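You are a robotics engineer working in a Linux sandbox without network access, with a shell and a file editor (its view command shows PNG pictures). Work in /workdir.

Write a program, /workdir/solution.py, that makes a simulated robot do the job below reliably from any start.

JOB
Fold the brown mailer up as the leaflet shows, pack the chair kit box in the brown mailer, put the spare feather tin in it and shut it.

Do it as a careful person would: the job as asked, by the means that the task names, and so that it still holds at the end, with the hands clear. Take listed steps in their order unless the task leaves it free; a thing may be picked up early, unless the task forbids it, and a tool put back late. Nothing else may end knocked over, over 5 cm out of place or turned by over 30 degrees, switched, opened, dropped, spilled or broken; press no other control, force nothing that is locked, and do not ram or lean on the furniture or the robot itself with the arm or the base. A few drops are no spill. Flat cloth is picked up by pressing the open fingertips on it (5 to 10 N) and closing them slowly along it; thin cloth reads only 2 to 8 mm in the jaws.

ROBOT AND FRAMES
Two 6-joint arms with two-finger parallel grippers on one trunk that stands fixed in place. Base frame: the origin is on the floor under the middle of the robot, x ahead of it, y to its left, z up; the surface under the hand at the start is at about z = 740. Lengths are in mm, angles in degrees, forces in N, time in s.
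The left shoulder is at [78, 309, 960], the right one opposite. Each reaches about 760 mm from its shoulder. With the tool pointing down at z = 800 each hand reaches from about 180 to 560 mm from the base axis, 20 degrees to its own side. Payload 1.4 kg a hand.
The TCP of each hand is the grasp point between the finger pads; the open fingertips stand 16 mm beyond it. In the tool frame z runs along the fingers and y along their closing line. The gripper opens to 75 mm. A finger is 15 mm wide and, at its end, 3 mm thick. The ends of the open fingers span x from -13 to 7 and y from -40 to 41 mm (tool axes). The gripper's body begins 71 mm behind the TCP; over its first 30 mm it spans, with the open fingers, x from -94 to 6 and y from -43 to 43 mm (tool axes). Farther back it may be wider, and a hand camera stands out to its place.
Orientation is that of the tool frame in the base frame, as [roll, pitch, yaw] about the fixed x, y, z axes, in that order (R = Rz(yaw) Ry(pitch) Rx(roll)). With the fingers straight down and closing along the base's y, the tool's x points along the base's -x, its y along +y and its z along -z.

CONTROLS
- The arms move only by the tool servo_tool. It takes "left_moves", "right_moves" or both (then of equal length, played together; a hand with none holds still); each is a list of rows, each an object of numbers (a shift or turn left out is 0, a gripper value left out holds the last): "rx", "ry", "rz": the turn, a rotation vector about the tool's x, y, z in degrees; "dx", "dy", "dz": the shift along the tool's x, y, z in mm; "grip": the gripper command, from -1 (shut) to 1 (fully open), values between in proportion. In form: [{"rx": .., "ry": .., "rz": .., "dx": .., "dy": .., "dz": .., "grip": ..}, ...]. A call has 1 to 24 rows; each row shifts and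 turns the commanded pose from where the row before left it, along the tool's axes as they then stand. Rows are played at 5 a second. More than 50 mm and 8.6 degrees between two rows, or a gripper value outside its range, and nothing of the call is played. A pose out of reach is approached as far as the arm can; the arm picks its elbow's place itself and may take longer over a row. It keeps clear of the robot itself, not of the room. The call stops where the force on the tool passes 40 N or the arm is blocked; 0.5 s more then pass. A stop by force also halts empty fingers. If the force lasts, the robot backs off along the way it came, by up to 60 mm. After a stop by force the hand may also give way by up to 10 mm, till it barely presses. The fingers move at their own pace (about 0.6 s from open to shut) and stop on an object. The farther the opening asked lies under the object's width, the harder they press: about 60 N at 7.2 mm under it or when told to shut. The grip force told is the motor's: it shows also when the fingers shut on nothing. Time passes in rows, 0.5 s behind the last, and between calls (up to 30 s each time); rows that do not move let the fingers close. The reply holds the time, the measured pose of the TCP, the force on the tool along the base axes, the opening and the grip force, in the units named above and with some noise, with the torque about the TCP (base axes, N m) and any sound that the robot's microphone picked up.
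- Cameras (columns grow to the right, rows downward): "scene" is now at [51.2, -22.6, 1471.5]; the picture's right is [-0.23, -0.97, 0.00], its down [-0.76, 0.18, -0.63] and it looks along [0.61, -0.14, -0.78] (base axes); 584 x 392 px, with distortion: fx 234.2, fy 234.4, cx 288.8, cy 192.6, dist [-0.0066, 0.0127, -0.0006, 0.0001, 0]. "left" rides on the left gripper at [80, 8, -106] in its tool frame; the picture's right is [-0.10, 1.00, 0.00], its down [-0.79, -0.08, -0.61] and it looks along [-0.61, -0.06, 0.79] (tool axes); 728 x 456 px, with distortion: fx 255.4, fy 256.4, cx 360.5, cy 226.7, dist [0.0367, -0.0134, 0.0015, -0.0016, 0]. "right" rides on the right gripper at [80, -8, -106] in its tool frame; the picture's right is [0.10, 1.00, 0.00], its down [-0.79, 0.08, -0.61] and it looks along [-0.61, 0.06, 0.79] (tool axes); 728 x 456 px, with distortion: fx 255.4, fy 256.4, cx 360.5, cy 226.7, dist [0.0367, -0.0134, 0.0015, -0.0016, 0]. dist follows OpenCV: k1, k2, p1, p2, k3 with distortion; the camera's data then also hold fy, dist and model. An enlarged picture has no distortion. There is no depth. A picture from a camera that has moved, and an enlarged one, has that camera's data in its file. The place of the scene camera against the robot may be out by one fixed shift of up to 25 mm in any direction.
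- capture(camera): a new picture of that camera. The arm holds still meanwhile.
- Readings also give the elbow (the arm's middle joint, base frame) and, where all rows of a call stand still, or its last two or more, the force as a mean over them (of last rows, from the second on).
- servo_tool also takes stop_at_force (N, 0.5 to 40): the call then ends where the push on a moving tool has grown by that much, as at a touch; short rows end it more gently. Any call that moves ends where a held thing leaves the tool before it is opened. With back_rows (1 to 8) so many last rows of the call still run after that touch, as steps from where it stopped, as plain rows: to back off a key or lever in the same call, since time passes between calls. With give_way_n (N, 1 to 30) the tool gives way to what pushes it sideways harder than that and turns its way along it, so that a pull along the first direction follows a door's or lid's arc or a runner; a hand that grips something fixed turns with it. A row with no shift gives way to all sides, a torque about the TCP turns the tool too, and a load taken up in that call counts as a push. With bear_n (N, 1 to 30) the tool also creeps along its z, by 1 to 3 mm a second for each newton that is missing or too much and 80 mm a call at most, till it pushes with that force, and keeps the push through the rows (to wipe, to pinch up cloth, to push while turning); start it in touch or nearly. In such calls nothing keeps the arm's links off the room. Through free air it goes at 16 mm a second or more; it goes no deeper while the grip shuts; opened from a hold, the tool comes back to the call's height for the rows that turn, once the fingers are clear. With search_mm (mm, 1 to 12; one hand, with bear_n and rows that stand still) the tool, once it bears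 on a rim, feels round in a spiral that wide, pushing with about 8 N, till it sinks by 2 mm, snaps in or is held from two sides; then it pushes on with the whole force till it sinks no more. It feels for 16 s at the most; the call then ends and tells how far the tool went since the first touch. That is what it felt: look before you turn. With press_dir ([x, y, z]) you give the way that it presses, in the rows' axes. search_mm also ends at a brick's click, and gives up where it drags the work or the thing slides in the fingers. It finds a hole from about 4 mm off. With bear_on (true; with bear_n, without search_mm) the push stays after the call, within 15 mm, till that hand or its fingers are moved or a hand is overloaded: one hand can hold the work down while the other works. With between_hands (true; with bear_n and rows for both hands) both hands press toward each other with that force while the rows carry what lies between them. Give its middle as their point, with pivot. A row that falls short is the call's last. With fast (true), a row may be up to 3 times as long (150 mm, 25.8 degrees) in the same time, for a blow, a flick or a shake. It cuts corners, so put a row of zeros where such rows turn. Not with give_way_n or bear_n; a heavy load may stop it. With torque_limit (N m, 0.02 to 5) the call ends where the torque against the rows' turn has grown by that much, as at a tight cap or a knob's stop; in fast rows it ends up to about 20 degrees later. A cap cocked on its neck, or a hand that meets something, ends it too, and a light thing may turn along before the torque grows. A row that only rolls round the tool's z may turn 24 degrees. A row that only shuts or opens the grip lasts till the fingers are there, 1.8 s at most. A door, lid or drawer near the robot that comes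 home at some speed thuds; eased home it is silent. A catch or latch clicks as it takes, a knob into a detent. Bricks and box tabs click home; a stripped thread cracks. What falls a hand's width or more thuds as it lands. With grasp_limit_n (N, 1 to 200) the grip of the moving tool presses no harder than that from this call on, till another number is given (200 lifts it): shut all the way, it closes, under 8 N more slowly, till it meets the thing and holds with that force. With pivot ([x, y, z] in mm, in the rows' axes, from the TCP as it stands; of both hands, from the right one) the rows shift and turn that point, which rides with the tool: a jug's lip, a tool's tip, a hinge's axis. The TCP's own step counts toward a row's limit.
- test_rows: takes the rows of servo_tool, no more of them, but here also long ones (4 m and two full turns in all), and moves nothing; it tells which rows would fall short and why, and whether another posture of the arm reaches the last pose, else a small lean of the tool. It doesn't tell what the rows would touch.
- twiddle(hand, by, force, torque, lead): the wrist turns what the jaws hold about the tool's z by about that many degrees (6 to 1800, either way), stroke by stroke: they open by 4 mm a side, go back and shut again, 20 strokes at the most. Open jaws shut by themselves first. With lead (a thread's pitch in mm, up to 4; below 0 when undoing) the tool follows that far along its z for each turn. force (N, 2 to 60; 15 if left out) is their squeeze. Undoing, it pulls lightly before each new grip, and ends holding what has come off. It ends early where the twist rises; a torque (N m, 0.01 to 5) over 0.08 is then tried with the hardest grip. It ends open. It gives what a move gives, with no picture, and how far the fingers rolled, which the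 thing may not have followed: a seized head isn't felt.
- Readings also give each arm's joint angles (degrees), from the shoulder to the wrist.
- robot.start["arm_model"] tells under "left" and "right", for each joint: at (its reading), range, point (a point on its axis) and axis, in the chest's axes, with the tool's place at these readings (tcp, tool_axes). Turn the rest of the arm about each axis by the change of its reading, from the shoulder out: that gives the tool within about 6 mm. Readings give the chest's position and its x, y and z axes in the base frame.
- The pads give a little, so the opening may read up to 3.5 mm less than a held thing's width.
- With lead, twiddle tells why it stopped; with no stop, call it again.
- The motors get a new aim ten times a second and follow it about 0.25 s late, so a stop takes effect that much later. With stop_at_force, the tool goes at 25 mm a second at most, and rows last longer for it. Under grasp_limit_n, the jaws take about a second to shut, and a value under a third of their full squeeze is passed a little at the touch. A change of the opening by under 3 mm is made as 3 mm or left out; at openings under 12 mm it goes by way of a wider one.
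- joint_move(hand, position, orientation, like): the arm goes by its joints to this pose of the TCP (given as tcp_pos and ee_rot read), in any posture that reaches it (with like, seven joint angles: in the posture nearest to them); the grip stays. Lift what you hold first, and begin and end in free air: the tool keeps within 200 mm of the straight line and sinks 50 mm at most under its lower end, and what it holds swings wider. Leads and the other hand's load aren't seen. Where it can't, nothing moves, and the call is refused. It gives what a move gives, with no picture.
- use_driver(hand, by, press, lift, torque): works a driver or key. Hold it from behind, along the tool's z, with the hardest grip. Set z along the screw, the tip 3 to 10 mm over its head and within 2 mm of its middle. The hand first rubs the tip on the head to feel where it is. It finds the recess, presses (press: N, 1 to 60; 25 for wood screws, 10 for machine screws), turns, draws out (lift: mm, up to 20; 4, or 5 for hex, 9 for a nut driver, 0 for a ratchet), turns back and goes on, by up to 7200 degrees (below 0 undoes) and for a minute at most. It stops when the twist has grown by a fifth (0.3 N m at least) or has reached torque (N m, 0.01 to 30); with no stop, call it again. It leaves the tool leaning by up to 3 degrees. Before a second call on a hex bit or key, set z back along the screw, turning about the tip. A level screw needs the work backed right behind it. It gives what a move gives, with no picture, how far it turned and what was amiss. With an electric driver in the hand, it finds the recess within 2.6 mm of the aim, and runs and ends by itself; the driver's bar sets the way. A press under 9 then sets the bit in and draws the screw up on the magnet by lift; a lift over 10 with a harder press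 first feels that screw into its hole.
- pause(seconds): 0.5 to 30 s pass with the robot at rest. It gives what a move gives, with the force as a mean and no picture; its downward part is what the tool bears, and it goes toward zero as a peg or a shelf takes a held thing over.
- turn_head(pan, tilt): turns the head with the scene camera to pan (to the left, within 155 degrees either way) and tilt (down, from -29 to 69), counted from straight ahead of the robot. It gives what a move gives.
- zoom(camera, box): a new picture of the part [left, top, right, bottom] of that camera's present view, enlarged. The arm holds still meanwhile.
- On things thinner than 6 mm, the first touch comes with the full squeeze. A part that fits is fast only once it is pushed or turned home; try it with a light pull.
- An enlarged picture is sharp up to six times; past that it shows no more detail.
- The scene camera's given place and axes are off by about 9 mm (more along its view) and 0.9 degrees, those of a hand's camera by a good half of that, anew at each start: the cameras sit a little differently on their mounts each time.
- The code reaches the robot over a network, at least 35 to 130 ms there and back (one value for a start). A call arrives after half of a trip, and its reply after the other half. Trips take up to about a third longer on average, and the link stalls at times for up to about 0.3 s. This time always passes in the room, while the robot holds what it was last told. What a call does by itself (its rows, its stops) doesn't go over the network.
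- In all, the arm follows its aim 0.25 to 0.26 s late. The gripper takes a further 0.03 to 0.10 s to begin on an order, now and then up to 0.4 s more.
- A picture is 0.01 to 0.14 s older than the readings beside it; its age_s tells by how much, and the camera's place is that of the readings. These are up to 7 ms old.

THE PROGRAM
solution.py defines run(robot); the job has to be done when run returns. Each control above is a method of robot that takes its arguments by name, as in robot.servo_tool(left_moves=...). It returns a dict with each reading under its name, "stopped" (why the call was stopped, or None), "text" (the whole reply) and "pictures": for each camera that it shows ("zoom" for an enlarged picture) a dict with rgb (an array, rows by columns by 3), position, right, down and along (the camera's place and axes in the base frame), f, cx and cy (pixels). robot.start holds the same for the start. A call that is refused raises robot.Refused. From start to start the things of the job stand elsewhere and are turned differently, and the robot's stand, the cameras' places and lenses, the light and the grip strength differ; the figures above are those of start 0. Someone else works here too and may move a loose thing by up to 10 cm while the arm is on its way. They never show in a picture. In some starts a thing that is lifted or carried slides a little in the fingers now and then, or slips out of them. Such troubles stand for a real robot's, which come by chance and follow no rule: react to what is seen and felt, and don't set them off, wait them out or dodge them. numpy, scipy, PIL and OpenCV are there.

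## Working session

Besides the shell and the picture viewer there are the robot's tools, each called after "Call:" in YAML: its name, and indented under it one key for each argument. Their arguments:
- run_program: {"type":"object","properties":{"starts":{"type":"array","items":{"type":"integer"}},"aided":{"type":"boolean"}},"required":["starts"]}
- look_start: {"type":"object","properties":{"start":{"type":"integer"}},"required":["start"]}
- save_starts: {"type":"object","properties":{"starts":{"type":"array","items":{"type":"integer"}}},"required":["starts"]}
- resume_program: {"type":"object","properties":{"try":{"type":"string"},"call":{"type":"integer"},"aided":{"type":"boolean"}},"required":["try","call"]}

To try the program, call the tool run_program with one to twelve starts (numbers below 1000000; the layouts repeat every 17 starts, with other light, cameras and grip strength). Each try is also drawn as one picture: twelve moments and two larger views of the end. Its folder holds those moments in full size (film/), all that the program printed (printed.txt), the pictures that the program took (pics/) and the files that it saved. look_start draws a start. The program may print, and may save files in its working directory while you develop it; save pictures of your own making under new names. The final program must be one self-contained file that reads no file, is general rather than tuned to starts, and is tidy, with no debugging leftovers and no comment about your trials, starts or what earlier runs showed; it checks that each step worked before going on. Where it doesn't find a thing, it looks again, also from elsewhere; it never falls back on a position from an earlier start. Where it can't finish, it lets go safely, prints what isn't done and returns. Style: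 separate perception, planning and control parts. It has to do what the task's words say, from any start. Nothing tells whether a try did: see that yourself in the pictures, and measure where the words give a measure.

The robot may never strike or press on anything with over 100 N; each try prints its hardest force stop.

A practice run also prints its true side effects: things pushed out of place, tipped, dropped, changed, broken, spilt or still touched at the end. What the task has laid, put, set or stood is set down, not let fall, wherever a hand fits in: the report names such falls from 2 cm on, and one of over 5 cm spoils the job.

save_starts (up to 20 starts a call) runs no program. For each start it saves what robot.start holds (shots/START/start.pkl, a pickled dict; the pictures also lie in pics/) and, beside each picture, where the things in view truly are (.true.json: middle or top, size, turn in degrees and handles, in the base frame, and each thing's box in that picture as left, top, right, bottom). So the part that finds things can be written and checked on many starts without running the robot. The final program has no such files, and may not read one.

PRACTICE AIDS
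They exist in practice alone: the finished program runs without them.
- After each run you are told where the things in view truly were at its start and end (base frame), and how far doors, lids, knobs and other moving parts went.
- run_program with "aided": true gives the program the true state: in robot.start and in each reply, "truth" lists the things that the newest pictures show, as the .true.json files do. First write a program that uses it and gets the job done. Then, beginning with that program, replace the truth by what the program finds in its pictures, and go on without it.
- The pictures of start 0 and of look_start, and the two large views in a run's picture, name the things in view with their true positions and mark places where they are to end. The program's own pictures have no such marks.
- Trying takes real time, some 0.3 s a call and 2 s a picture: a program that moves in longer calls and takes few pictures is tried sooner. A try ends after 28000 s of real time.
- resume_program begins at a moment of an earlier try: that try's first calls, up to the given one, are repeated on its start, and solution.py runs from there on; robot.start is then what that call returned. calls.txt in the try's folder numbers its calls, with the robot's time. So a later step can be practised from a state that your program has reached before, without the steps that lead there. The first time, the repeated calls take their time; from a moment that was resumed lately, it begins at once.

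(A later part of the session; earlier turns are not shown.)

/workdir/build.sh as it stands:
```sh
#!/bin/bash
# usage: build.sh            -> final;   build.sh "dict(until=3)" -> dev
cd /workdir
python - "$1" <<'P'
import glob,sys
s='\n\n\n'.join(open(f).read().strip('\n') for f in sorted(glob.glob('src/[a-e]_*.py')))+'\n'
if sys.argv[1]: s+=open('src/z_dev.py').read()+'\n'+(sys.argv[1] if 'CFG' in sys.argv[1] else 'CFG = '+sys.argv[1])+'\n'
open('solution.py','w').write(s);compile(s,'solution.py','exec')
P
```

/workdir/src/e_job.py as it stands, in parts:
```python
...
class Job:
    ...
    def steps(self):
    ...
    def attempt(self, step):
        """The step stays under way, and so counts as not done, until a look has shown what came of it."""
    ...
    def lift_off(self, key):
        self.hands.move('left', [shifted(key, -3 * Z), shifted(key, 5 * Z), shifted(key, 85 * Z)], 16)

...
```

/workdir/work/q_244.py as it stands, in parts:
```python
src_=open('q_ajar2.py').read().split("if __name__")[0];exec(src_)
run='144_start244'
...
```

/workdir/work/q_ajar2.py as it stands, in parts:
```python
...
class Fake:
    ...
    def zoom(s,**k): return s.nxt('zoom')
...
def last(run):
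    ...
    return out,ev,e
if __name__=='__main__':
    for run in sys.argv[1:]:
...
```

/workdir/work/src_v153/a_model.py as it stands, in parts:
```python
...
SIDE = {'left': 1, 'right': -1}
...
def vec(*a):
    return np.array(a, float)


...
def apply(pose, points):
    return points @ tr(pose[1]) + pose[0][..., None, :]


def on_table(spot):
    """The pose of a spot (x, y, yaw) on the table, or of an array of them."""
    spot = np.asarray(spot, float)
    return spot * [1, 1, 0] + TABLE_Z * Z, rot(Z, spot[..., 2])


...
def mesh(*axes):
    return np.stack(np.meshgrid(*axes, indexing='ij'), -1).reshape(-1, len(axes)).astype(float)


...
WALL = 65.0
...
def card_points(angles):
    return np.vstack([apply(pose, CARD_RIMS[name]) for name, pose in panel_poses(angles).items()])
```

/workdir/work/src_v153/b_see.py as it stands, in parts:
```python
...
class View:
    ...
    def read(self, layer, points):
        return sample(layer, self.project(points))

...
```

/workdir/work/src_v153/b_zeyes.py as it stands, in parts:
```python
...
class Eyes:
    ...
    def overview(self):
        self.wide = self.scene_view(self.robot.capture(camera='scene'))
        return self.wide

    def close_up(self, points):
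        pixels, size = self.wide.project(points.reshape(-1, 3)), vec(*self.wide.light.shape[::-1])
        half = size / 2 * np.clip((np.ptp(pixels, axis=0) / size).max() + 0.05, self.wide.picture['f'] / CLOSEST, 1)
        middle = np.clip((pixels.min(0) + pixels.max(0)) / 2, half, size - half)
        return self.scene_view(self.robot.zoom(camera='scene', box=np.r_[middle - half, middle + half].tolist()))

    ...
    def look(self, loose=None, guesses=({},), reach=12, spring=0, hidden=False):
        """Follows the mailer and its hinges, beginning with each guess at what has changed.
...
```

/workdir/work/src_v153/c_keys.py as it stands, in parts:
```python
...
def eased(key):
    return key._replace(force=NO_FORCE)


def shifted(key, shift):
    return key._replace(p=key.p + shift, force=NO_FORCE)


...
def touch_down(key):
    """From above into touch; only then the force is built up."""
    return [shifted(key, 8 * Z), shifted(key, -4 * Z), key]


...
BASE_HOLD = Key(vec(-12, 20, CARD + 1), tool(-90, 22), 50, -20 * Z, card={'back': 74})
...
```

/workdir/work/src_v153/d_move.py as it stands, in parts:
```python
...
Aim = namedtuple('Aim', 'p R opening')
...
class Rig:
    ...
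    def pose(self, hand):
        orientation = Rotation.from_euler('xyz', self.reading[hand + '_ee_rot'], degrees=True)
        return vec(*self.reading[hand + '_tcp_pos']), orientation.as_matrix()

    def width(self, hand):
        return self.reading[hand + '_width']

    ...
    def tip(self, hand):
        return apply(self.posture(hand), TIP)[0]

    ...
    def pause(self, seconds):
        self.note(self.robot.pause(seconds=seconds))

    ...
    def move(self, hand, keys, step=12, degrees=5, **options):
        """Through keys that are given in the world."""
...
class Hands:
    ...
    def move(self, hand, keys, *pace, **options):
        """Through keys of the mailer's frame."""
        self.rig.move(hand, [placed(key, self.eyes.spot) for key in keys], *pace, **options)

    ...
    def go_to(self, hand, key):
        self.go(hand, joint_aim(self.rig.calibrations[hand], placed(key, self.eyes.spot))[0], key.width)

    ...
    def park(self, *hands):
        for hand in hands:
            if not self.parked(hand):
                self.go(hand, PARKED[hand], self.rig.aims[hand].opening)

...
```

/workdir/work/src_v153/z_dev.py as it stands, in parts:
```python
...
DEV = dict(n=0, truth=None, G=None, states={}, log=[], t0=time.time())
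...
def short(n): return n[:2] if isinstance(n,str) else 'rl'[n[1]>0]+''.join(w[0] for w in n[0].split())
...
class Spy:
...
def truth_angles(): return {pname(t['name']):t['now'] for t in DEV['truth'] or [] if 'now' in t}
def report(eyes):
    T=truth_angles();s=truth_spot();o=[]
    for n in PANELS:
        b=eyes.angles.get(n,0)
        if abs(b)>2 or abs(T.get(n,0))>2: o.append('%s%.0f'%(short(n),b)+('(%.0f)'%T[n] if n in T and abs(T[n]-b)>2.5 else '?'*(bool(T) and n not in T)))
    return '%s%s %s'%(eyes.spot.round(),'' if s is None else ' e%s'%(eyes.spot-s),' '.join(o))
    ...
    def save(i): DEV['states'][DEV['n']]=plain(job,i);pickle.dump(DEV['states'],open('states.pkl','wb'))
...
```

View /workdir/work/m2.png

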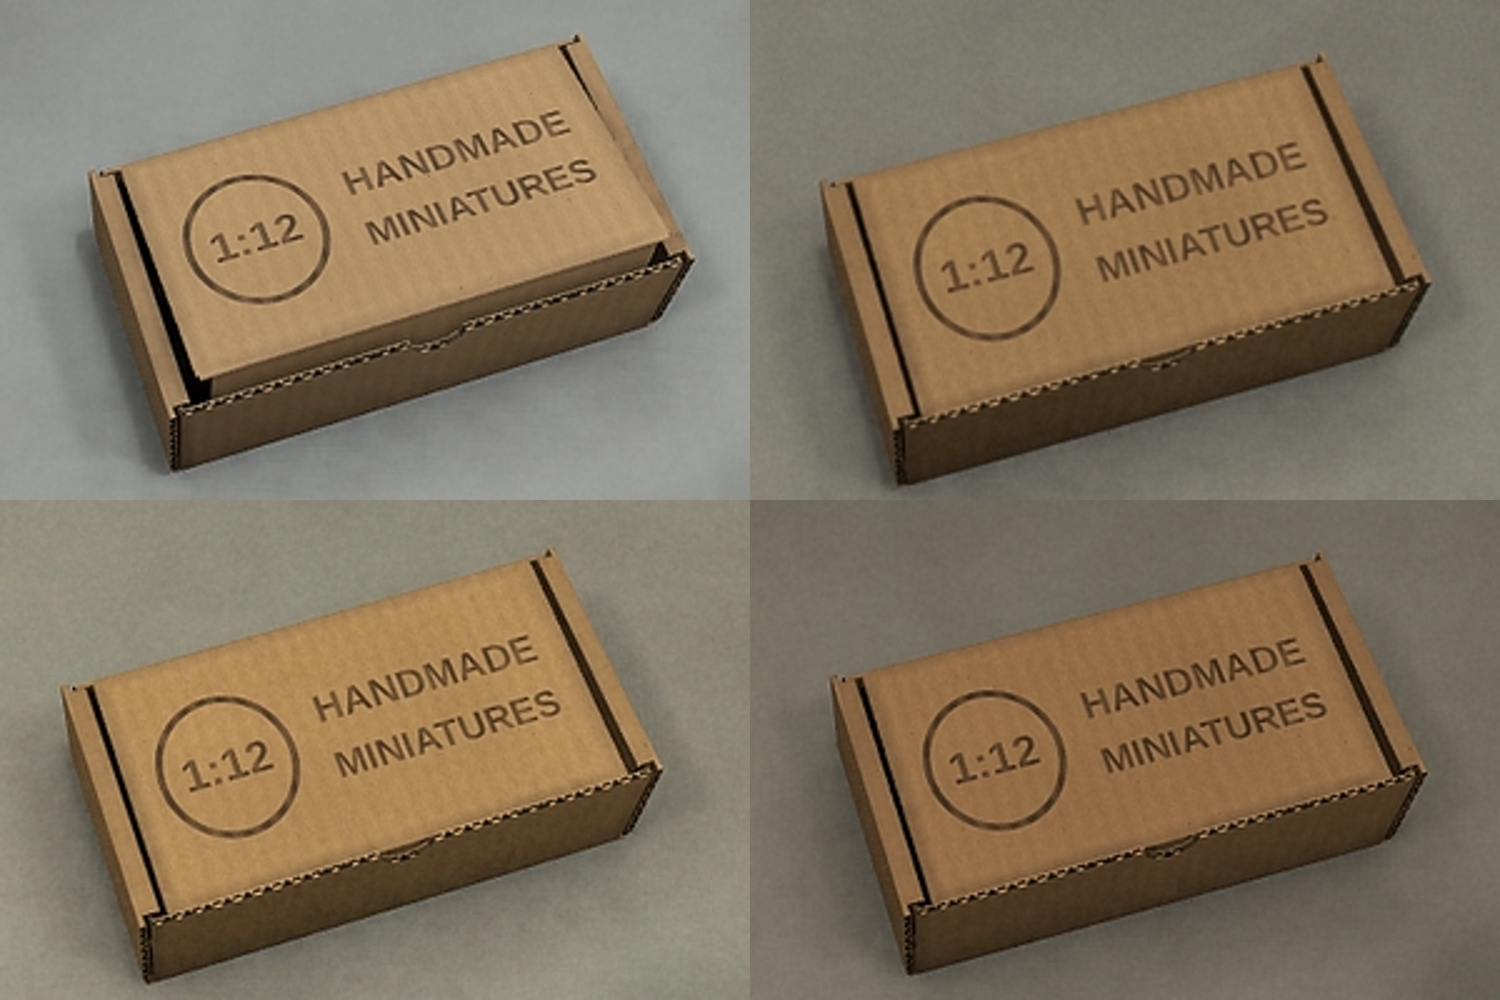

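```bash
cd /workdir; cat > work/t_ajar.py <<'E'
def fresh(job):
    job.rig.pause(0.5)
    for h in SIDE: job.rig.aims[h]=Aim(*job.rig.pose(h),job.rig.width(h))
    job.rig.adrift.update(SIDE);job.eyes.overview()
def show():
    print({short(k):round(v,1) for k,v in truth_angles().items() if k in('lid','tuck','back','front') or k[0]=='wing'},[(t['name'],t.get('centre'),t.get('yaw')) for t in DEV['truth'] if 'centre' in t and t['name'] in('brown mailer','spare feather tin','chair kit box')])
def test(job):
    fresh(job);e=job.eyes;show();job.tries['shut the lid']=1
    e.look({'lid':10,'tuck':15});print(report(e))
    job.attempt(job.steps()[-1]);show()
    print(report(e))
CFG=dict(resume=('fake244',371),test=test)
E
./build.sh "$(cat work/t_ajar.py)"; python -c "import solution"
```

```text
(no output)
```

Call:
resume_program:
  try: "144_start244"
  call: 371
  aided: true

```text
start 244: the program ran to its end; ended at 967 s after 27 calls; force stops 0; side effects: none; picture: runs/155_start244/film.png
truly, at the start (base frame, mm): brown mailer middle [439.0, -318.0, 741.0], turned -112.0 degrees; chair kit box middle [381.0, 185.0, 751.0], turned 158.0 degrees; brown mailer inside top [442.0, -320.0, 743.0], turned -112.0 degrees; spare feather tin middle [475.0, -39.0, 749.0], turned -115.0 degrees; brown mailer right inner wall middle [361.0, -510.0, 741.0], turned to -0.0 degrees (shut 90.0, open 0.0); brown mailer right wall top middle [374.0, -478.0, 741.0], turned to -0.0 degrees (shut 90.0, open 0.0); brown mailer right front ear middle [316.0, -401.0, 741.0], turned to -0.0 degrees (shut 90.0, open 0.0); brown mailer right outer wall middle [388.0, -444.0, 741.0], turned to -0.0 degrees (shut 90.0, open 0.0); brown mailer right back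 ear middle [469.0, -463.0, 741.0], turned to 0.0 degrees (shut 90.0, open 0.0); brown mailer right lid wing middle [549.0, -488.0, 741.0], turned to 0.0 degrees (shut 90.0, open 0.0); brown mailer front wall middle [361.0, -287.0, 741.0], turned to 0.0 degrees (shut 90.0, open 0.0); brown mailer back wall middle [517.0, -350.0, 741.0], turned to -0.0 degrees (shut 90.0, open 0.0)
truly, at the end (base frame, mm): brown mailer middle [360.0, -73.0, 741.0], turned -73.0 degrees; chair kit box middle [365.0, -95.0, 754.0], turned 106.0 degrees; brown mailer inside top [364.0, -72.0, 743.0], turned -73.0 degrees; spare feather tin middle [342.0, -20.0, 752.0], turned -126.0 degrees; brown mailer right wall top middle [389.0, -169.0, 806.0], turned to 91.1 degrees (shut 90.0, open 0.0)
truly, parts that move: brown mailer right inner wall turns from 90 (shut) to 0 (open) degrees: -0 at the start, -0.1 to 110.4 on the way, 88.2 at the end; brown mailer right wall top turns from 90 (shut) to 0 (open) degrees: -0 at the start, -0.1 to 97.8 on the way, 91.1 at the end; brown mailer right front ear turns from 90 (shut) to 0 (open) degrees: -0 at the start, -0 to 149.7 on the way, 89.4 at the end; brown mailer right outer wall turns from 90 (shut) to 0 (open) degrees: -0 at the start, -0 to 90.4 on the way, 89.6 at the end; brown mailer right back ear turns from 90 (shut) to 0 (open) degrees: 0 at the start, -73.8 to 158.9 on the way, 89.4 at the end; brown mailer right lid wing turns from 90 (shut) to 0 (open) degrees: 0 at the start, 0 to 172 on the way, 100.2 at the end; brown mailer front wall turns from 90 (shut) to 0 (open) degrees: 0 at the start, 0 to 132.1 on the way, 89.6 at the end; brown mailer back wall turns from 90 (shut) to 0 (open) degrees: -0 at the start, -0 to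 161.3 on the way, 90.8 at the end
{} [('brown mailer', [360.0, -73.0, 741.0], -73.0), ('chair kit box', [365.0, -95.0, 754.0], 106.0), ('spare feather tin', [342.0, -21.0, 752.0], -126.0)]
[361. -74.  18.] e[ 1.2 -1.   0.5] fr90? ba89? li79? tu90? lfe90? lbe90? lo90? lt90? li90? lw101? rfe90 rbe90? ro90? rt90 ri90? rw101?
17 Trouble in the step "shut the lid": the mailer does not look as expected
{} [('brown mailer', [360.0, -73.0, 741.0], -73.0), ('chair kit box', [365.0, -95.0, 754.0], 106.0), ('spare feather tin', [342.0, -20.0, 752.0], -126.0)]
[361. -74.  18.] e[ 1.2 -1.   0.5] fr90? ba89? li88? tu109? lfe90? lbe90? lo90? lt90? li90? lw95? rfe90 rbe90? ro90? rt90 ri90? rw100?
```

```bash
cd /workdir; cp work/final_v153.py solution.py; cut -c1-200 runs/155_start244/dev.txt; python - <<'E'
from PIL import Image, ImageDraw
import glob,re
fs=sorted(glob.glob('/workdir/runs/155_start244/pics/*zoom.png'),key=lambda f:int(re.search(r'(\d+)_zoom',f).group(1)))
print([f.split('/')[-1] for f in fs])
fs=fs[-9:]
o=Image.new('RGB',(1560,1050))
for i,f in enumerate(fs):
    im=Image.open(f).convert('RGB').resize((520,350),Image.BICUBIC);ImageDraw.Draw(im).text((4,4),f.split('/')[-1],fill=(255,0,0));o.paste(im,(520*(i%3),350*(i//3)))
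o.save('/workdir/work/m2.png')
E
sed -n '/^def cut_panels/,/^PANELS/p' src/a_model.py | grep -n -i "wing\|tuck\|lid"
```

```text
 look 374 0.45:153 [361 -74 18] e[1.2 -1 0.5] fr90? ba89? li79? tu90? lfe90? lbe90? lo90? lt90? li90? lw101? rfe90 rbe90? ro90? rt90 ri90? rw101?
STEP 17 shut the lid call 374 t=904.6 real 1004 {'kit': array([-2.4, -21.1, -90.5]), 'tin': array([-1.2, 58.6, -17.5])}
 look 375 0.38:130/0.12:34/0.09:23/0.11:-7 [360 -74 18] e[0.4 -1 0.5] fr90? ba89? li83? tu95? lfe90? lbe90? lo90? lt90? li90? lw101? rfe90 rbe90? ro90? rt90 ri90? rw101?
 anchor 376 right [0.1 0 0.1] None
  377 approach r 10 tip [-22 -117 106] lead [-1 1 -2] 0.1 F [4 -3 0] w 0.0
 look 378 0.38:130 [360 -74 18] e[0.4 -1 0.5] fr90 ba89 li83(78) tu95(99) lfe90? lbe90? lo90? lt90(94) li90(86) lw101(105) rfe90 rbe90? ro90 rt90 ri90 rw101
  379 lower_lid_again r 12 tip [-14 -100 71] lead [-15 -5 -24] 4.6 F [-2 -1 9] w 0.0
 anchor 380 left [0.1 0.4 0.1] None
  381 approach l 2 tip [66 635 298] lead [1 0 2] 0.2 F [3 1 2] w 74.5
  382 approach l 21 tip [-55 -1 112] lead [2 1 -2] 0.5 F [0 -2 2] w 74.5
 look 387 0.09:2/0.11:18/-0.04:-7/0.12:18/0.00:-2 [360 -74 18] e[0.4 -1 0.5] fr90 ba89 li83(78) tu95(100) lfe90 lbe90? lo90? lt90(94) li90? lw101 rfe90 rbe90? ro90 rt90 ri90 rw101
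TROUBLE 387 the mailer does not look as expected ['lower_lid_again', 'lower_lid', 'approach', 'look', 'look']
  388 back_off l 10 tip [-73 32 170] lead [-1 2 2] 0.1 F [0 -1 -1] w 74.5
  389 back_off r 12 tip [-31 -135 129] lead [2 -2 3] 0.5 F [-0 1 -2] w 0.0
 look 394 0.00:0/0.00:0/0.00:0/0.00:0/0.00:0/0.00:-1/0.01:1/-0.03:-4/-0.01:-4/-0.03:-4/-0.07:-4/-0.03:-4/-0.01:-7/0.06:7/-0.00:-0/-0.02:-2/0.00:-1/-0.05:-3/-0.10:-7/-0.05:-4 [360 -74 18] e[0.4 -1 0.5]
  395 park l 19 tip [32 607 245] lead [1 -1 2] 0.4 F [3 1 0] w 74.5
  396 park r 10 tip [-278 -391 243] lead [-0 -1 3] 0.4 F [1 -2 1] w 0.0
 look 397 0.37:135/0.43:157/0.38:131/0.37:128/0.17:47/0.37:117 [361 -74 18] e[1.2 -1 0.5] fr90? ba89? li88? tu109? lfe90? lbe90? lo90? lt90? li90? lw95? rfe90 rbe90? ro90? rt90 ri90? rw100?
['423_zoom.png', '426_zoom.png', '427_zoom.png', '430_zoom.png', '435_zoom.png', '437_zoom.png', '439_zoom.png', '442_zoom.png', '444_zoom.png', '446_zoom.png', '449_zoom.png', '450_zoom.png']
9:        'lid': Panel(mirrored([(116.5, 92.3), (216.3, 92.3)]), 'back', vec(116.5, 0, 1.5), -Y),
10:        'tuck': Panel(mirrored([(216.3, 87.2), (251.8, 87.2), (260.8, 85.4), (268.5, 80.4), (273.5, 72.8), (275.3, 63.9)]),
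11:                      'lid', vec(216.3, 0, 1.5), -Y)}
14:    wing = [(120.4, 92.3), (120.4, 100), (124.7, 110.6), (130.4, 119.5), (137.6, 128.1), (147.8, 137.4), (161.7, 147.7),
20:                ('inner', inner, ('top', s), 175.2), ('wing', wing, 'lid', 92.3)):
```

View /workdir/work/m2.png

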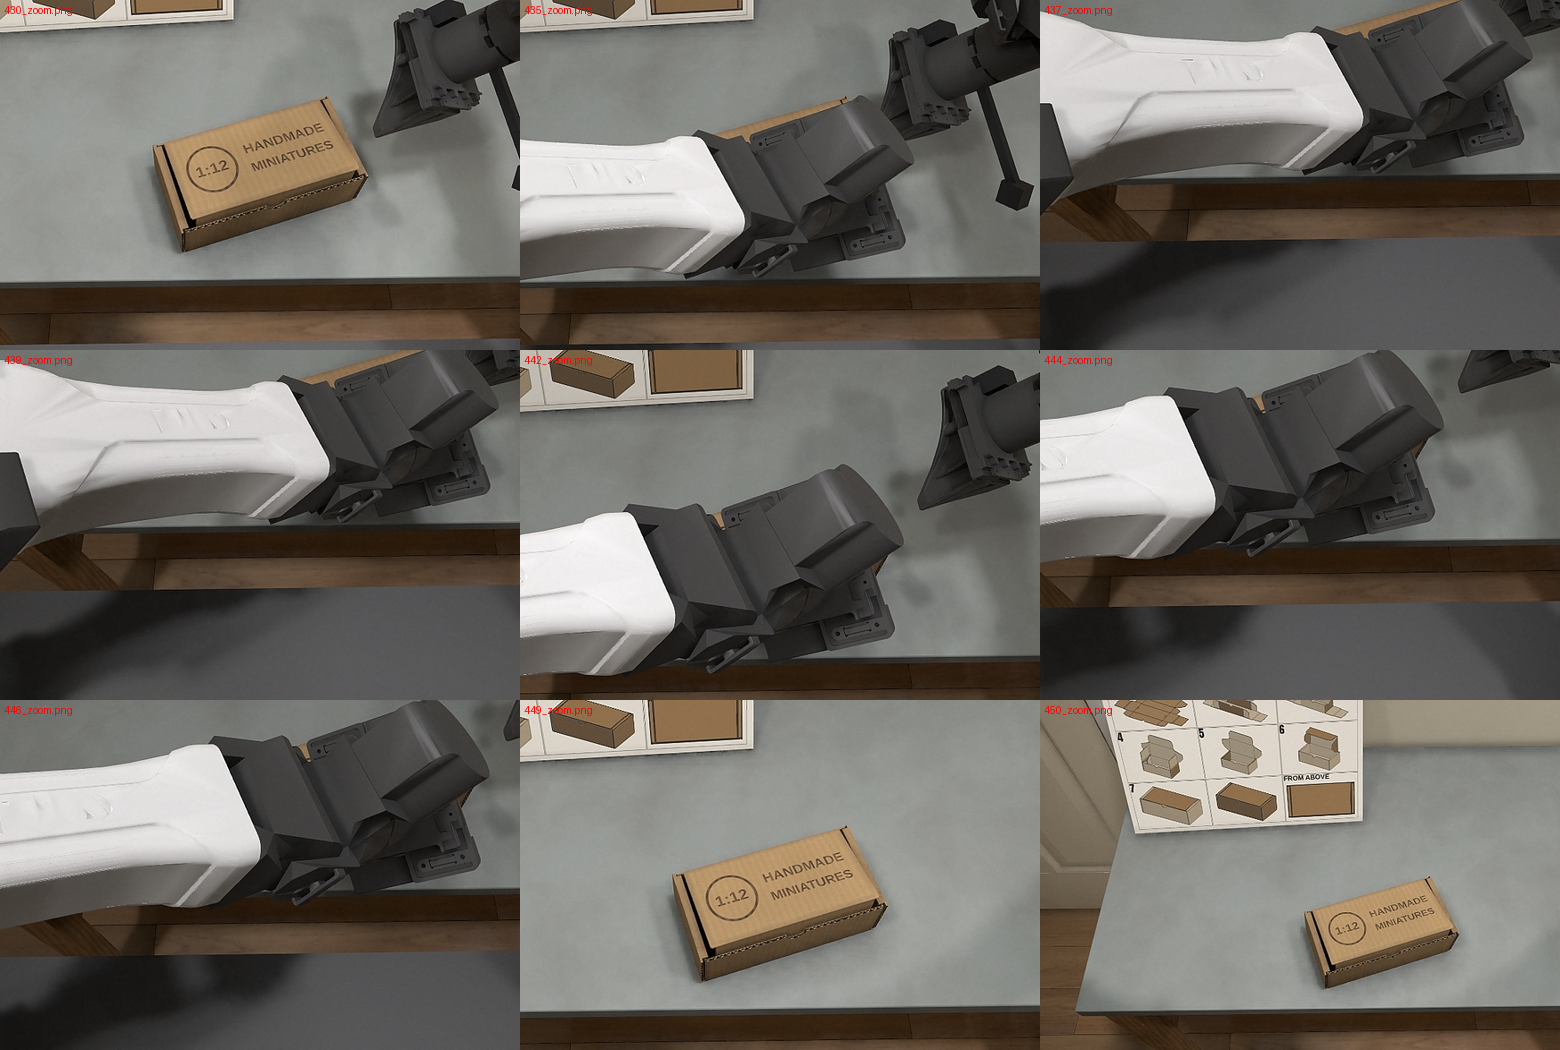

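```bash
cd /workdir; sed -n '/    def transfer/,/    def recover/p' src/d_move.py; sed -n '/^def slot_for/,/^def lay_out/p' src/c_keys.py | head -50; grep -n "^BASE_HOLD\|^FLAP_HOLD" src/*.py; sed -n '/^def touch_down/,/^$/p' src/c_keys.py;  sed -n '/^def tool/,/^$/p' src/c_keys.py; sed -n '/^class View/,/^def /p' src/b_see.py | head -60
cat > work/t_ajar.py <<'E'
def fresh(job):
    job.rig.pause(0.5)
    for h in SIDE: job.rig.aims[h]=Aim(*job.rig.pose(h),job.rig.width(h))
    job.rig.adrift.update(SIDE);job.eyes.overview()
def show():
    print({short(k):round(v,1) for k,v in truth_angles().items() if k in('lid','tuck') or k[0]=='wing'},[(t['name'],t.get('centre'),t.get('yaw')) for t in DEV['truth'] if 'centre' in t and t['name'] in('spare feather tin',)])
def test(job):
    fresh(job);e=job.eyes;e.angles.update(lid=78,tuck=98)
    for F in (18,28):
        key=BASE_HOLD._replace(p=vec(-22,20,WALL+2),force=-F*Z)
        job.hands.go_to('left',shifted(key,55*Z));job.hands.move('left',[shifted(eased(key),22*Z)]+touch_down(key),5);job.rig.pause(3);print(job.rig.tip('left'),job.rig.reading['left_force'])
        job.lift_off(key);job.hands.park('left');e.close_up(apply(on_table(e.spot),card_points(e.angles)));show()
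CFG=dict(resume=('fake244',371),test=test)
E
./build.sh "$(cat work/t_ajar.py)"; python -c "import solution"
```

```text
    def transfer(self, name, ends):
        """Takes a good to the best of these ends, sets it down there and looks where it has come to lie."""
        *way, last = self.pick_up(name, ends)
        try:
            self.rig.move('left', way + [shifted(last, 18 * Z)], 20)
        except Trouble:
            self.put_back(way)
            raise
        self.rig.move('left', [last], 4)
        self.rig.grip('left', [RELEASE] * 3)
        self.rig.move('left', [shifted(opened(last, RELEASE), rise) for rise in (35 * Z, self.way_out())], 15)
        self.eyes.room.goods[name] = vec(*last.p[:2], np.degrees(np.arctan2(*last.R[1::-1, 0])))
        self.stand_clear()

    def set_aside(self, name):
        """The kit box needs the most room, so it goes first if it has to go at all."""
        self.stand_clear()
        stage = STAGES['inner', 1]
        if 'kit' in self.planner.in_the_way(partial(self.planner.margin, stage, self.planner.best_spot(stage))):
            name = 'kit'
        self.transfer(name, [([point + 30 * Z, point - 2 * Z], None) for point in self.planner.parking_places(name)])
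        self.planner.parked.add(name)

    def recover(self, outcomes):
def slot_for(name, packed):
    """The goods lie in a row that has to leave room for the lid's wings at both ends."""
    return SLOTS[name] + (packed['kit'][1] - SLOTS['kit'][1]) * Y if name == 'tin' else SLOTS[name]


def packing_ways(slot, inside):
    """Low round the left wing, over the left wall, and down in front of the tuck flap's edge."""
    down = [slot + 25 * Z, slot - 2 * Z]
    over = [*np.linspace((-16, 140, 92), slot + (-16, 0, 89), 3), slot + (-10, 0, 55)]
    lane = [(130, 250, 30), (45, 244, 30), (21, 234, 30), (6, 218, 30), (3, 190, 35)]
    ways = [[lane[max(i, entry)] for i in range(len(lane))] + [(0, 175, 92), *over, *down] for entry in range(len(lane))]
    return np.array([down] if inside else ways)


def grasp_key(point, azimuth, tilt, lean=0):
    """The jaws round a good whose underside's middle is at the point; the kit box lies along the azimuth.

    Tilted far back, the fingers have to stay higher and stop short, or their backs would touch the table.
    """
    short = max(0, -28 - tilt) * rot(Z, azimuth) @ (0.3, 0, 0.45)
    return Key(point + short + (6 + lean / 2) * Z, rot(Y, lean) @ tool(azimuth, tilt), KIT_SIZE[1], grip=0)


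# ---------------------------------------------------------------- the stages of the job

# What a stage needs room for: the keys of the working hand, those that the other hand holds the mailer with, and
# the mailer's shape; and the spot on the table that suits both arms best where nothing is in the way.
Stage = namedtuple('Stage', 'hand keys holds shape best clamp', defaults=(None, None))
WORK_SPOT = vec(372, -135, 2)
RAISED_BACK = {'back': 88, ('back ear', 1): -33, ('back ear', -1): -33}


def front_wall_stage(stance):
    stand, stroke = fold_keys(stance, 45)
    return Stage(stance.hand, [crack_stand(stance), crack_keys(stance, 62, stance.lean)[-1], stand, *stroke[1:3],
                               shifted(opened(stroke[2], 75), 40 * Z), shifted(crack_stand(stance), 50 * Z)], [], {'front': 55})


def lay_out_stages():
src/c_keys.py:167:BASE_HOLD = Key(vec(-12, 20, CARD + 1), tool(-90, 22), 50, -20 * Z, card={'back': 74})
src/c_keys.py:168:FLAP_HOLD = Key(vec(0, 158, CARD), tool(-90, 24, -90), 0, -22 * Z)
def touch_down(key):
    """From above into touch; only then the force is built up."""
    return [shifted(key, 8 * Z), shifted(key, -4 * Z), key]

class View:
    """A picture together with the pose of its camera in the world."""

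    def __init__(self, picture, pose):
        self.picture, self.pose = picture, pose
        self.rgb = np.asarray(picture['rgb'], np.float32)[..., :3] + 4
        self.pale = np.log(cv2.GaussianBlur(self.rgb[..., 2], (0, 0), 0.7))

    def project(self, points, pose=None):
        """Pixels of world points; those that the lens cannot show land far outside the picture."""
        p, R = pose or self.pose
        lens, local = self.picture, (points - p) @ R
        depth = np.maximum(local[..., 2], 1e-3)
        x, y = local[..., 0] / depth, local[..., 1] / depth
        k1, k2, p1, p2, k3 = lens.get('dist', [0] * 5)
        r2 = np.minimum(x * x + y * y, 3.3)
        scale = 1 + k1 * r2 + k2 * r2 ** 2 + k3 * r2 ** 3
        column = lens['cx'] + lens['f'] * (x * scale + 2 * p1 * x * y + p2 * (r2 + 2 * x * x))
        row = lens['cy'] + lens.get('fy', lens['f']) * (y * scale + 2 * p2 * x * y + p1 * (r2 + 2 * y * y))
        return np.clip(np.stack([column, row], -1), -5000, 5000)

    def read(self, layer, points):
        return sample(layer, self.project(points))

    def balance(self, table_points):
        """Takes the table's colour for neutral grey and derives the layers that the searches use."""
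        colours = self.read(self.rgb, table_points).reshape(-1, 3)
        colours = colours[np.isfinite(colours[:, 0]) & (colours.mean(1) > 45)]
        if len(colours) < 20:
            raise Trouble('the picture shows too little of the table')
        warmth = np.log(colours[:, 0] / colours[:, 2])
        colours = colours[warmth < np.percentile(warmth, 15) + 0.12]
        rgb = self.rgb / np.median(colours[colours.mean(1) >= np.percentile(colours.mean(1), 40)], 0)
        soft = np.log(cv2.GaussianBlur(rgb, (0, 0), 0.7))
        self.light, self.redness = rgb.mean(2), rgb[..., 0] - rgb[..., 2]
        self.brown = (soft[..., 0] - soft[..., 2]) / 0.6
        return self


def sample(layer, pixels):
```

Call:
resume_program:
  try: "144_start244"
  call: 371
  aided: true

```text
start 244: the program ran to its end; ended at 949 s after 16 calls; force stops 0; side effects: none; picture: runs/156_start244/film.png
truly, at the start (base frame, mm): brown mailer middle [439.0, -318.0, 741.0], turned -112.0 degrees; chair kit box middle [381.0, 185.0, 751.0], turned 158.0 degrees; brown mailer inside top [442.0, -320.0, 743.0], turned -112.0 degrees; spare feather tin middle [475.0, -39.0, 749.0], turned -115.0 degrees; brown mailer right inner wall middle [361.0, -510.0, 741.0], turned to -0.0 degrees (shut 90.0, open 0.0); brown mailer right wall top middle [374.0, -478.0, 741.0], turned to -0.0 degrees (shut 90.0, open 0.0); brown mailer right front ear middle [316.0, -401.0, 741.0], turned to -0.0 degrees (shut 90.0, open 0.0); brown mailer right outer wall middle [388.0, -444.0, 741.0], turned to -0.0 degrees (shut 90.0, open 0.0); brown mailer right back ear middle [469.0, -463.0, 741.0], turned to 0.0 degrees (shut 90.0, open 0.0); brown mailer right lid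 wing middle [549.0, -488.0, 741.0], turned to 0.0 degrees (shut 90.0, open 0.0); brown mailer front wall middle [361.0, -287.0, 741.0], turned to 0.0 degrees (shut 90.0, open 0.0); brown mailer back wall middle [517.0, -350.0, 741.0], turned to -0.0 degrees (shut 90.0, open 0.0)
truly, at the end (base frame, mm): brown mailer middle [360.0, -74.0, 741.0], turned -73.0 degrees; brown mailer right wall top middle [389.0, -170.0, 807.0], turned to 90.3 degrees (shut 90.0, open 0.0)
truly, parts that move: brown mailer right inner wall turns from 90 (shut) to 0 (open) degrees: -0 at the start, -0 to 89 on the way, 89 at the end; brown mailer right wall top turns from 90 (shut) to 0 (open) degrees: -0 at the start, -0 to 91.6 on the way, 90.3 at the end; brown mailer right front ear turns from 90 (shut) to 0 (open) degrees: -0 at the start, -0 to -0 on the way, -0 at the end; brown mailer right outer wall turns from 90 (shut) to 0 (open) degrees: -0 at the start, -0 to 89.6 on the way, 89.6 at the end; brown mailer right back ear turns from 90 (shut) to 0 (open) degrees: 0 at the start, 0 to 0 on the way, 0 at the end; brown mailer right lid wing turns from 90 (shut) to 0 (open) degrees: 0 at the start, 0 to 100.2 on the way, 89.2 at the end; brown mailer front wall turns from 90 (shut) to 0 (open) degrees: 0 at the start, 0 to 89.6 on the way, 89.2 at the end; brown mailer back wall turns from 90 (shut) to 0 (open) degrees: -0 at the start, -0 to 91.2 on the way, 91.2 at the end
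[331.5 -61.9 805.1] [-1.0, 1.0, 21.0]
{} []
[329.9 -55.7 796.1] [-3.5, 1.2, 29.3]
{} []
```

```bash
cd /workdir; cp work/final_v153.py solution.py; cut -c1-200 runs/156_start244/dev.txt; python - <<'E'
from PIL import Image, ImageDraw
import glob,re
fs=sorted(glob.glob('/workdir/runs/156_start244/pics/*zoom.png'),key=lambda f:int(re.search(r'(\d+)_zoom',f).group(1)))
print([f.split('/')[-1] for f in fs])
fs=fs[-2:]
o=Image.new('RGB',(1500,500))
for i,f in enumerate(fs):
    im=Image.open(f).convert('RGB').crop((140,120,440,320)).resize((750,500),Image.BICUBIC);ImageDraw.Draw(im).text((4,4),f.split('/')[-1],fill=(255,0,0));o.paste(im,(750*i,0))
o.save('/workdir/work/m2.png')
E
sed -n '/    def pick_up/,/    def transfer/p' src/d_move.py;sed -n '/    def recover/,$p' src/d_move.py; sed -n '/    def grasps/,/^    def [a-f,h-z]/p' src/c_plan.py | head -50
```

```text
 anchor 374 left [0 0.3 -0.5] None
  375 test l 19 tip [-22 20 123] lead [-0 -0 -1] 0.3 F [-2 2 -1] w 50.5
  376 test l 23 tip [-27 20 77] lead [-14 60 -73] 13.8 F [-0 5 26] w 50.5
  378 lift_off l 10 tip [-23 20 148] lead [1 -0 4] 0.4 F [1 0 -2] w 50.5
  379 park l 19 tip [31 607 246] lead [1 -1 -0] 0.3 F [2 2 1] w 50.5
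  381 test l 19 tip [-20 21 122] lead [-2 -1 -0] 0.2 F [-2 4 0] w 50.5
  383 test l 30 tip [-24 27 56] lead [-28 90 -79] 19.6 F [-3 3 28] w 50.4
  385 lift_off l 12 tip [-22 21 150] lead [-0 -1 2] 0.7 F [2 -7 0] w 50.5
  386 park l 19 tip [32 606 247] lead [-1 -0 -0] 0.2 F [2 2 1] w 50.5
['424_zoom.png', '433_zoom.png', '440_zoom.png']
    def pick_up(self, name, ends):
        """Grasps a good with the left hand; gives the keys that take it on to the best of these ends.

        A finger that lands on a good may tip it over. So the hand's camera looks from above, again before the fingertips
        pass the good's top, and before they shut. It has the last word, unless the good has since been found again
        just where it was missed.
        """
        eyes = self.eyes
        if name in eyes.unseen:
            self.seek(name)
        point, yaw = eyes.good_place(name)
        opening, rise = (RELEASE + 2, self.way_out()) if name in eyes.packed else (75, 70 * upward(point))
        above, *keys = self.space('left', name).carry(name, point, yaw, opening, rise, ends)
        self.go('left', joint_aim(self.rig.calibrations['left'], opened(above, opening))[0], opening)
        sure, self.missed_at = name not in eyes.unseen and norm(point - self.missed_at) < 5, point
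        seen = self.sight_good(name, vec(*point[:2], yaw), point[2], 14, sure)
        grasp, lift = (tipped(key, rot(Z, seen[2] - yaw), point, (seen - point) * [1, 1, 0]) for key in keys[:2])
        eyes.packed.pop(name, None)
        eyes.room.goods[name] = seen
        for heights in ((38, 24), (0,)):
            self.rig.move('left', [shifted(opened(grasp, opening), height * upward(point)) for height in heights], 14)
            self.sight_good(name, seen, point[2], 6, sure)
        self.missed_at = np.inf
        if self.rig.tip('left')[2] > grasp.p[2] + 8:
            raise Missed(f'the fingers did not get down beside the {name}')
        if abs(self.rig.grip('left', [0] * 6, grasp_limit_n=GRIP_FORCE[name]) - SIZES[name][1] + 1) > 4:
            raise Missed(f'the {name} is not in the fingers')
        return [grasp, lift] + keys[2:]

    def put_back(self, way):
        """A good that is still in the fingers goes back the way it came, so that it is not let fall."""
        if self.rig.width('left') > TIN_SIZE[0] - 10:
            reached = np.argmin([norm(key.p - self.rig.tip('left')) for key in way])
            self.rig.move('left', way[reached::-1], 14)

    def transfer(self, name, ends):
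    def recover(self, outcomes):
        """Frees both hands and looks at everything anew, with guesses at what came of the step."""
        for last in (False, False, True):
            self.free_hands()
            with suppress(Trouble):
                self.eyes.look({}, [{}, *outcomes], spring=40)
            with suppress(() if last else Trouble):
                self.park(*SIDE)
                self.eyes.look({}, [{}, *outcomes], spring=40)
                self.eyes.look_at_goods(list(self.eyes.room.goods))
                return

    def free_hands(self):
        """The working hand first, then the one that holds."""
        holder = self.hold and self.hold.clamp.hand
        for hand in sorted(SIDE, key=lambda hand: hand == holder):
            with suppress(Trouble):
                if hand == holder:
                    self.let_go()
                elif not self.parked(hand):
                    self.rig.back_off(hand)
        if self.hold:
            self.hold = None
            with suppress(Trouble):
                self.rig.back_off(holder)
```

View /workdir/work/m2.png

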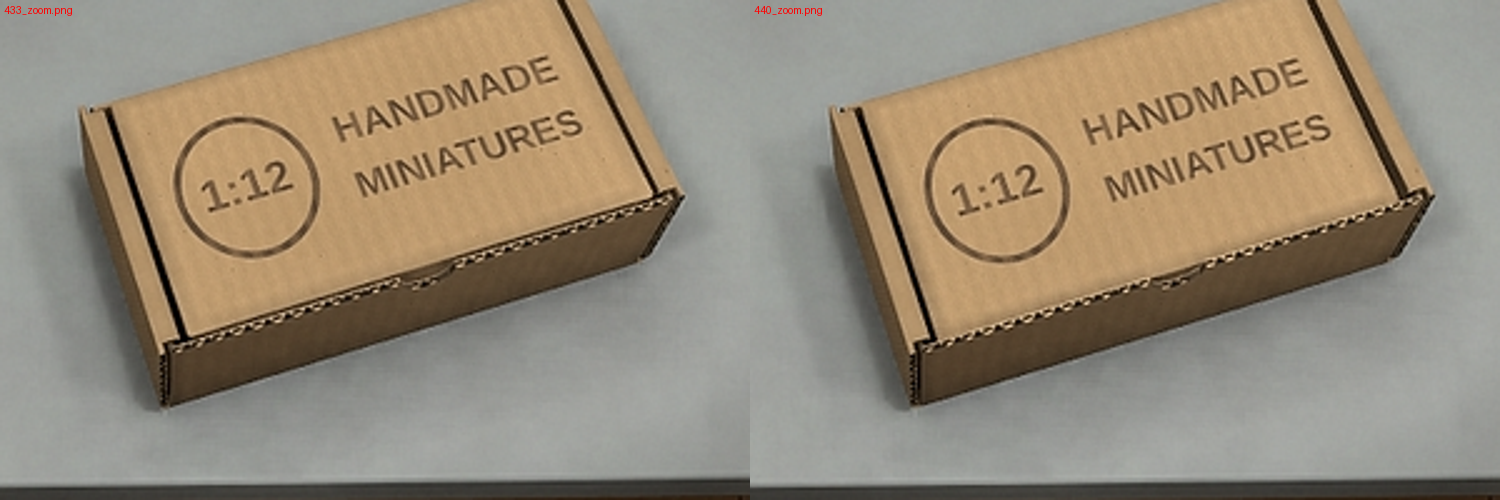

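```bash
cd /workdir/work; cat > q_band.py <<'E'
src_=open('q_ajar2.py').read().split("if __name__")[0];exec(src_)
US=np.arange(-52,-33,2.)
def prof(view,spot):
    vs=np.r_[-75:-20:3,20:75:3]
    L=np.nanmedian(view.read(view.light,apply(on_table(spot),mesh(np.r_[US,-20],vs,[WALL]))).reshape(len(US)+1,-1),1)
    return (100*L[:-1]/L[-1]).round().astype(int)
for run in sys.argv[1:]:
    try:
        out,ev,e=last(run);print(run,'%.0f'%out[0].angles['lid'],prof(ev.view,out[0].spot),flush=True)
    except Exception as x: print(run,'ERR',repr(x))
E
export OMP_NUM_THREADS=1 OPENBLAS_NUM_THREADS=1
(timeout 100 python q_band.py 144_start244 $(cd ../runs; ls -d 153_*) 144_start237 144_start238 144_start239 144_start241 144_start243 144_start245 > a1.txt 2>&1 &
timeout 100 python q_band.py $(cd ../runs; ls -d 141_* 142_*) > a2.txt 2>&1 ; wait); echo "u = -52 ... -34"; cat a1.txt a2.txt; cd ..; sed -n '/^def shifted/,/^$/p' src/c_keys.py; sed -n '/^class Evidence/,/^def track/p' src/b_see.py | head -20; sed -n 1,8p src/b_zeyes.py
```

```text
u = -52 ... -34
144_start244 86 [ 42  61  44  51  56  52  98  96  99 102]
153_start246 85 [ 58  91  91  99 103 102 102 102 101 101]
153_start247 86 [ 55  96  91  97 101 102 101 101 101 101]
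153_start248 85 [ 49  86  91  97 101 100 100 100 100 100]
153_start249 86 [ 63  91  89  97 102 102 101 101 102 101]
153_start250 85 [ 59  99  90  97 102 101 101 101 101 100]
153_start251 89 [ 58  99  90  97 102 102 100 100 101 101]
153_start252 89 [ 53  96  90  96 101 101 101 100 100 101]
153_start253 85 [ 53  97  91  97 101 101 101 101 101 100]
153_start254 88 [ 55  96  88  96 101 102 101 100 101 100]
153_start255 89 [ 53  96  89  96 101 101 100 100 100 100]
153_start256 85 [ 56 100  89  96 101 101 101 101 101 100]
153_start257 86 [ 57  94  91  98 102 102 101 101 101 101]
144_start237 86 [ 65  93  90  96 101 102 101 101 101 101]
144_start238 86 [ 60  94  90  97 101 101 100 100 100 100]
144_start239 88 [ 43  90  87  95 101 102 101 101 101 100]
144_start241 85 [ 62  94  92  99 102 102 101 101 102 101]
144_start243 84 [ 48  92  91  98 102 101 100 101 101 100]
144_start245 86 [ 66  93  90  96 101 101 101 100 101 101]
141_start212 86 [ 48  91  91  98 101 101 101 100 100 101]
141_start213 86 [ 55  92  89  97 101 101 100 100 101 100]
141_start214 85 [ 56  93  90  98 101 101 100 100 101 100]
141_start215 86 [ 63  88  89  96 100 100 100 100 100 100]
141_start216 86 [ 55  95  90  97 102 101 101 100 101 100]
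141_start217 86 [ 60  96  90  97 101 102 101 101 101 100]
141_start218 85 [ 51  95  91  98 102 101 100 100 101 100]
141_start219 85 [ 57  93  90  98 102 101 101 101 100 100]
141_start220 85 [ 62  95  91  98 102 102 101 101 101 101]
141_start221 85 [ 68  92  91  97 101 101 100 100 100 100]
141_start222 89 [ 54  86  88  95 100 101 100 100 100 100]
141_start223 88 [ 57  96  91  98 102 102 102 101 101 100]
142_start224 85 [ 55  94  92  99 102 102 101 101 101 101]
142_start225 86 [ 67  92  90  98 102 101 101 101 101 101]
142_start226 85 [ 57  97  90  97 102 102 101 101 101 100]
142_start227 85 [ 51  99  91  98 101 101 101 101 101 101]
142_start228 86 [ 47  94  89  97 102 101 101 101 101 101]
142_start229 85 [ 56  89  91  99 102 101 100 100 101 100]
142_start230 86 [ 56  90  91  98 101 101 100 100 100 100]
142_start231 85 [ 55  95  91  97 101 100 101 101 100 100]
142_start232 86 [ 56  93  88  95 100 101 100 101 101 100]
142_start233 85 [ 60  96  90  97 101 102 101 101 101 101]
142_start234 85 [ 58  88  91  97 101 101 100 100 100 100]
142_start235 86 [ 59  87  92  99 102 101 100 101 100 100]
def shifted(key, shift):
    return key._replace(p=key.p + shift, force=NO_FORCE)

class Evidence:
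    """What one picture says for or against a guess at the mailer's place and hinge angles."""

    def __init__(self, view, hiding, table_corner):
        height, width = view.light.shape
        self.view, self.clear = view, np.ones((height, width), np.float32)
        for points, radii in hiding:
            depths = (points - view.pose[0]) @ view.pose[1][:, 2]
            for pixel, depth, radius in zip(view.project(points), depths, radii):
                if depth > 45:
                    cv2.circle(self.clear, (int(pixel[0]), int(pixel[1])), int((radius + 9) * view.picture['f'] / depth), 0, -1)
        self.table = np.clip(1.5 - 3 * view.brown, 0, 1) * np.clip(view.light * 5 - 1.5, 0, 1)
        self.card = np.clip(3 * view.brown - 1, 0, 1)
        # The floor is as brown as the card, so only brown that lies over the table counts against an outline.
        top = view.project(mesh(*zip(table_corner + 10, table_corner + TABLE_SIZE - 10), [TABLE_Z])[[0, 1, 3, 2]])
        self.stray_card = self.card * cv2.fillPoly(np.zeros((height, width), np.uint8), [top.astype(np.int32)], 1)
        layers = cv2.GaussianBlur(np.dstack([np.log(view.light), 0.3 * view.brown]), (0, 0), 0.8)
        dy, dx = np.gradient(layers, axis=(0, 1))
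        pixels, ridges = np.float32(np.mgrid[:height, :width][::-1].transpose(1, 2, 0)), []
        for angle in np.arange(DIRECTIONS) * 180 / DIRECTIONS:


GOOD_FIT, POOR_FIT = 0.3, 0.18
# The focal length (pixels) of the closest view: in a closer one the model's edges would miss the card's by too many pixels.
CLOSEST = 750


class Eyes:
```

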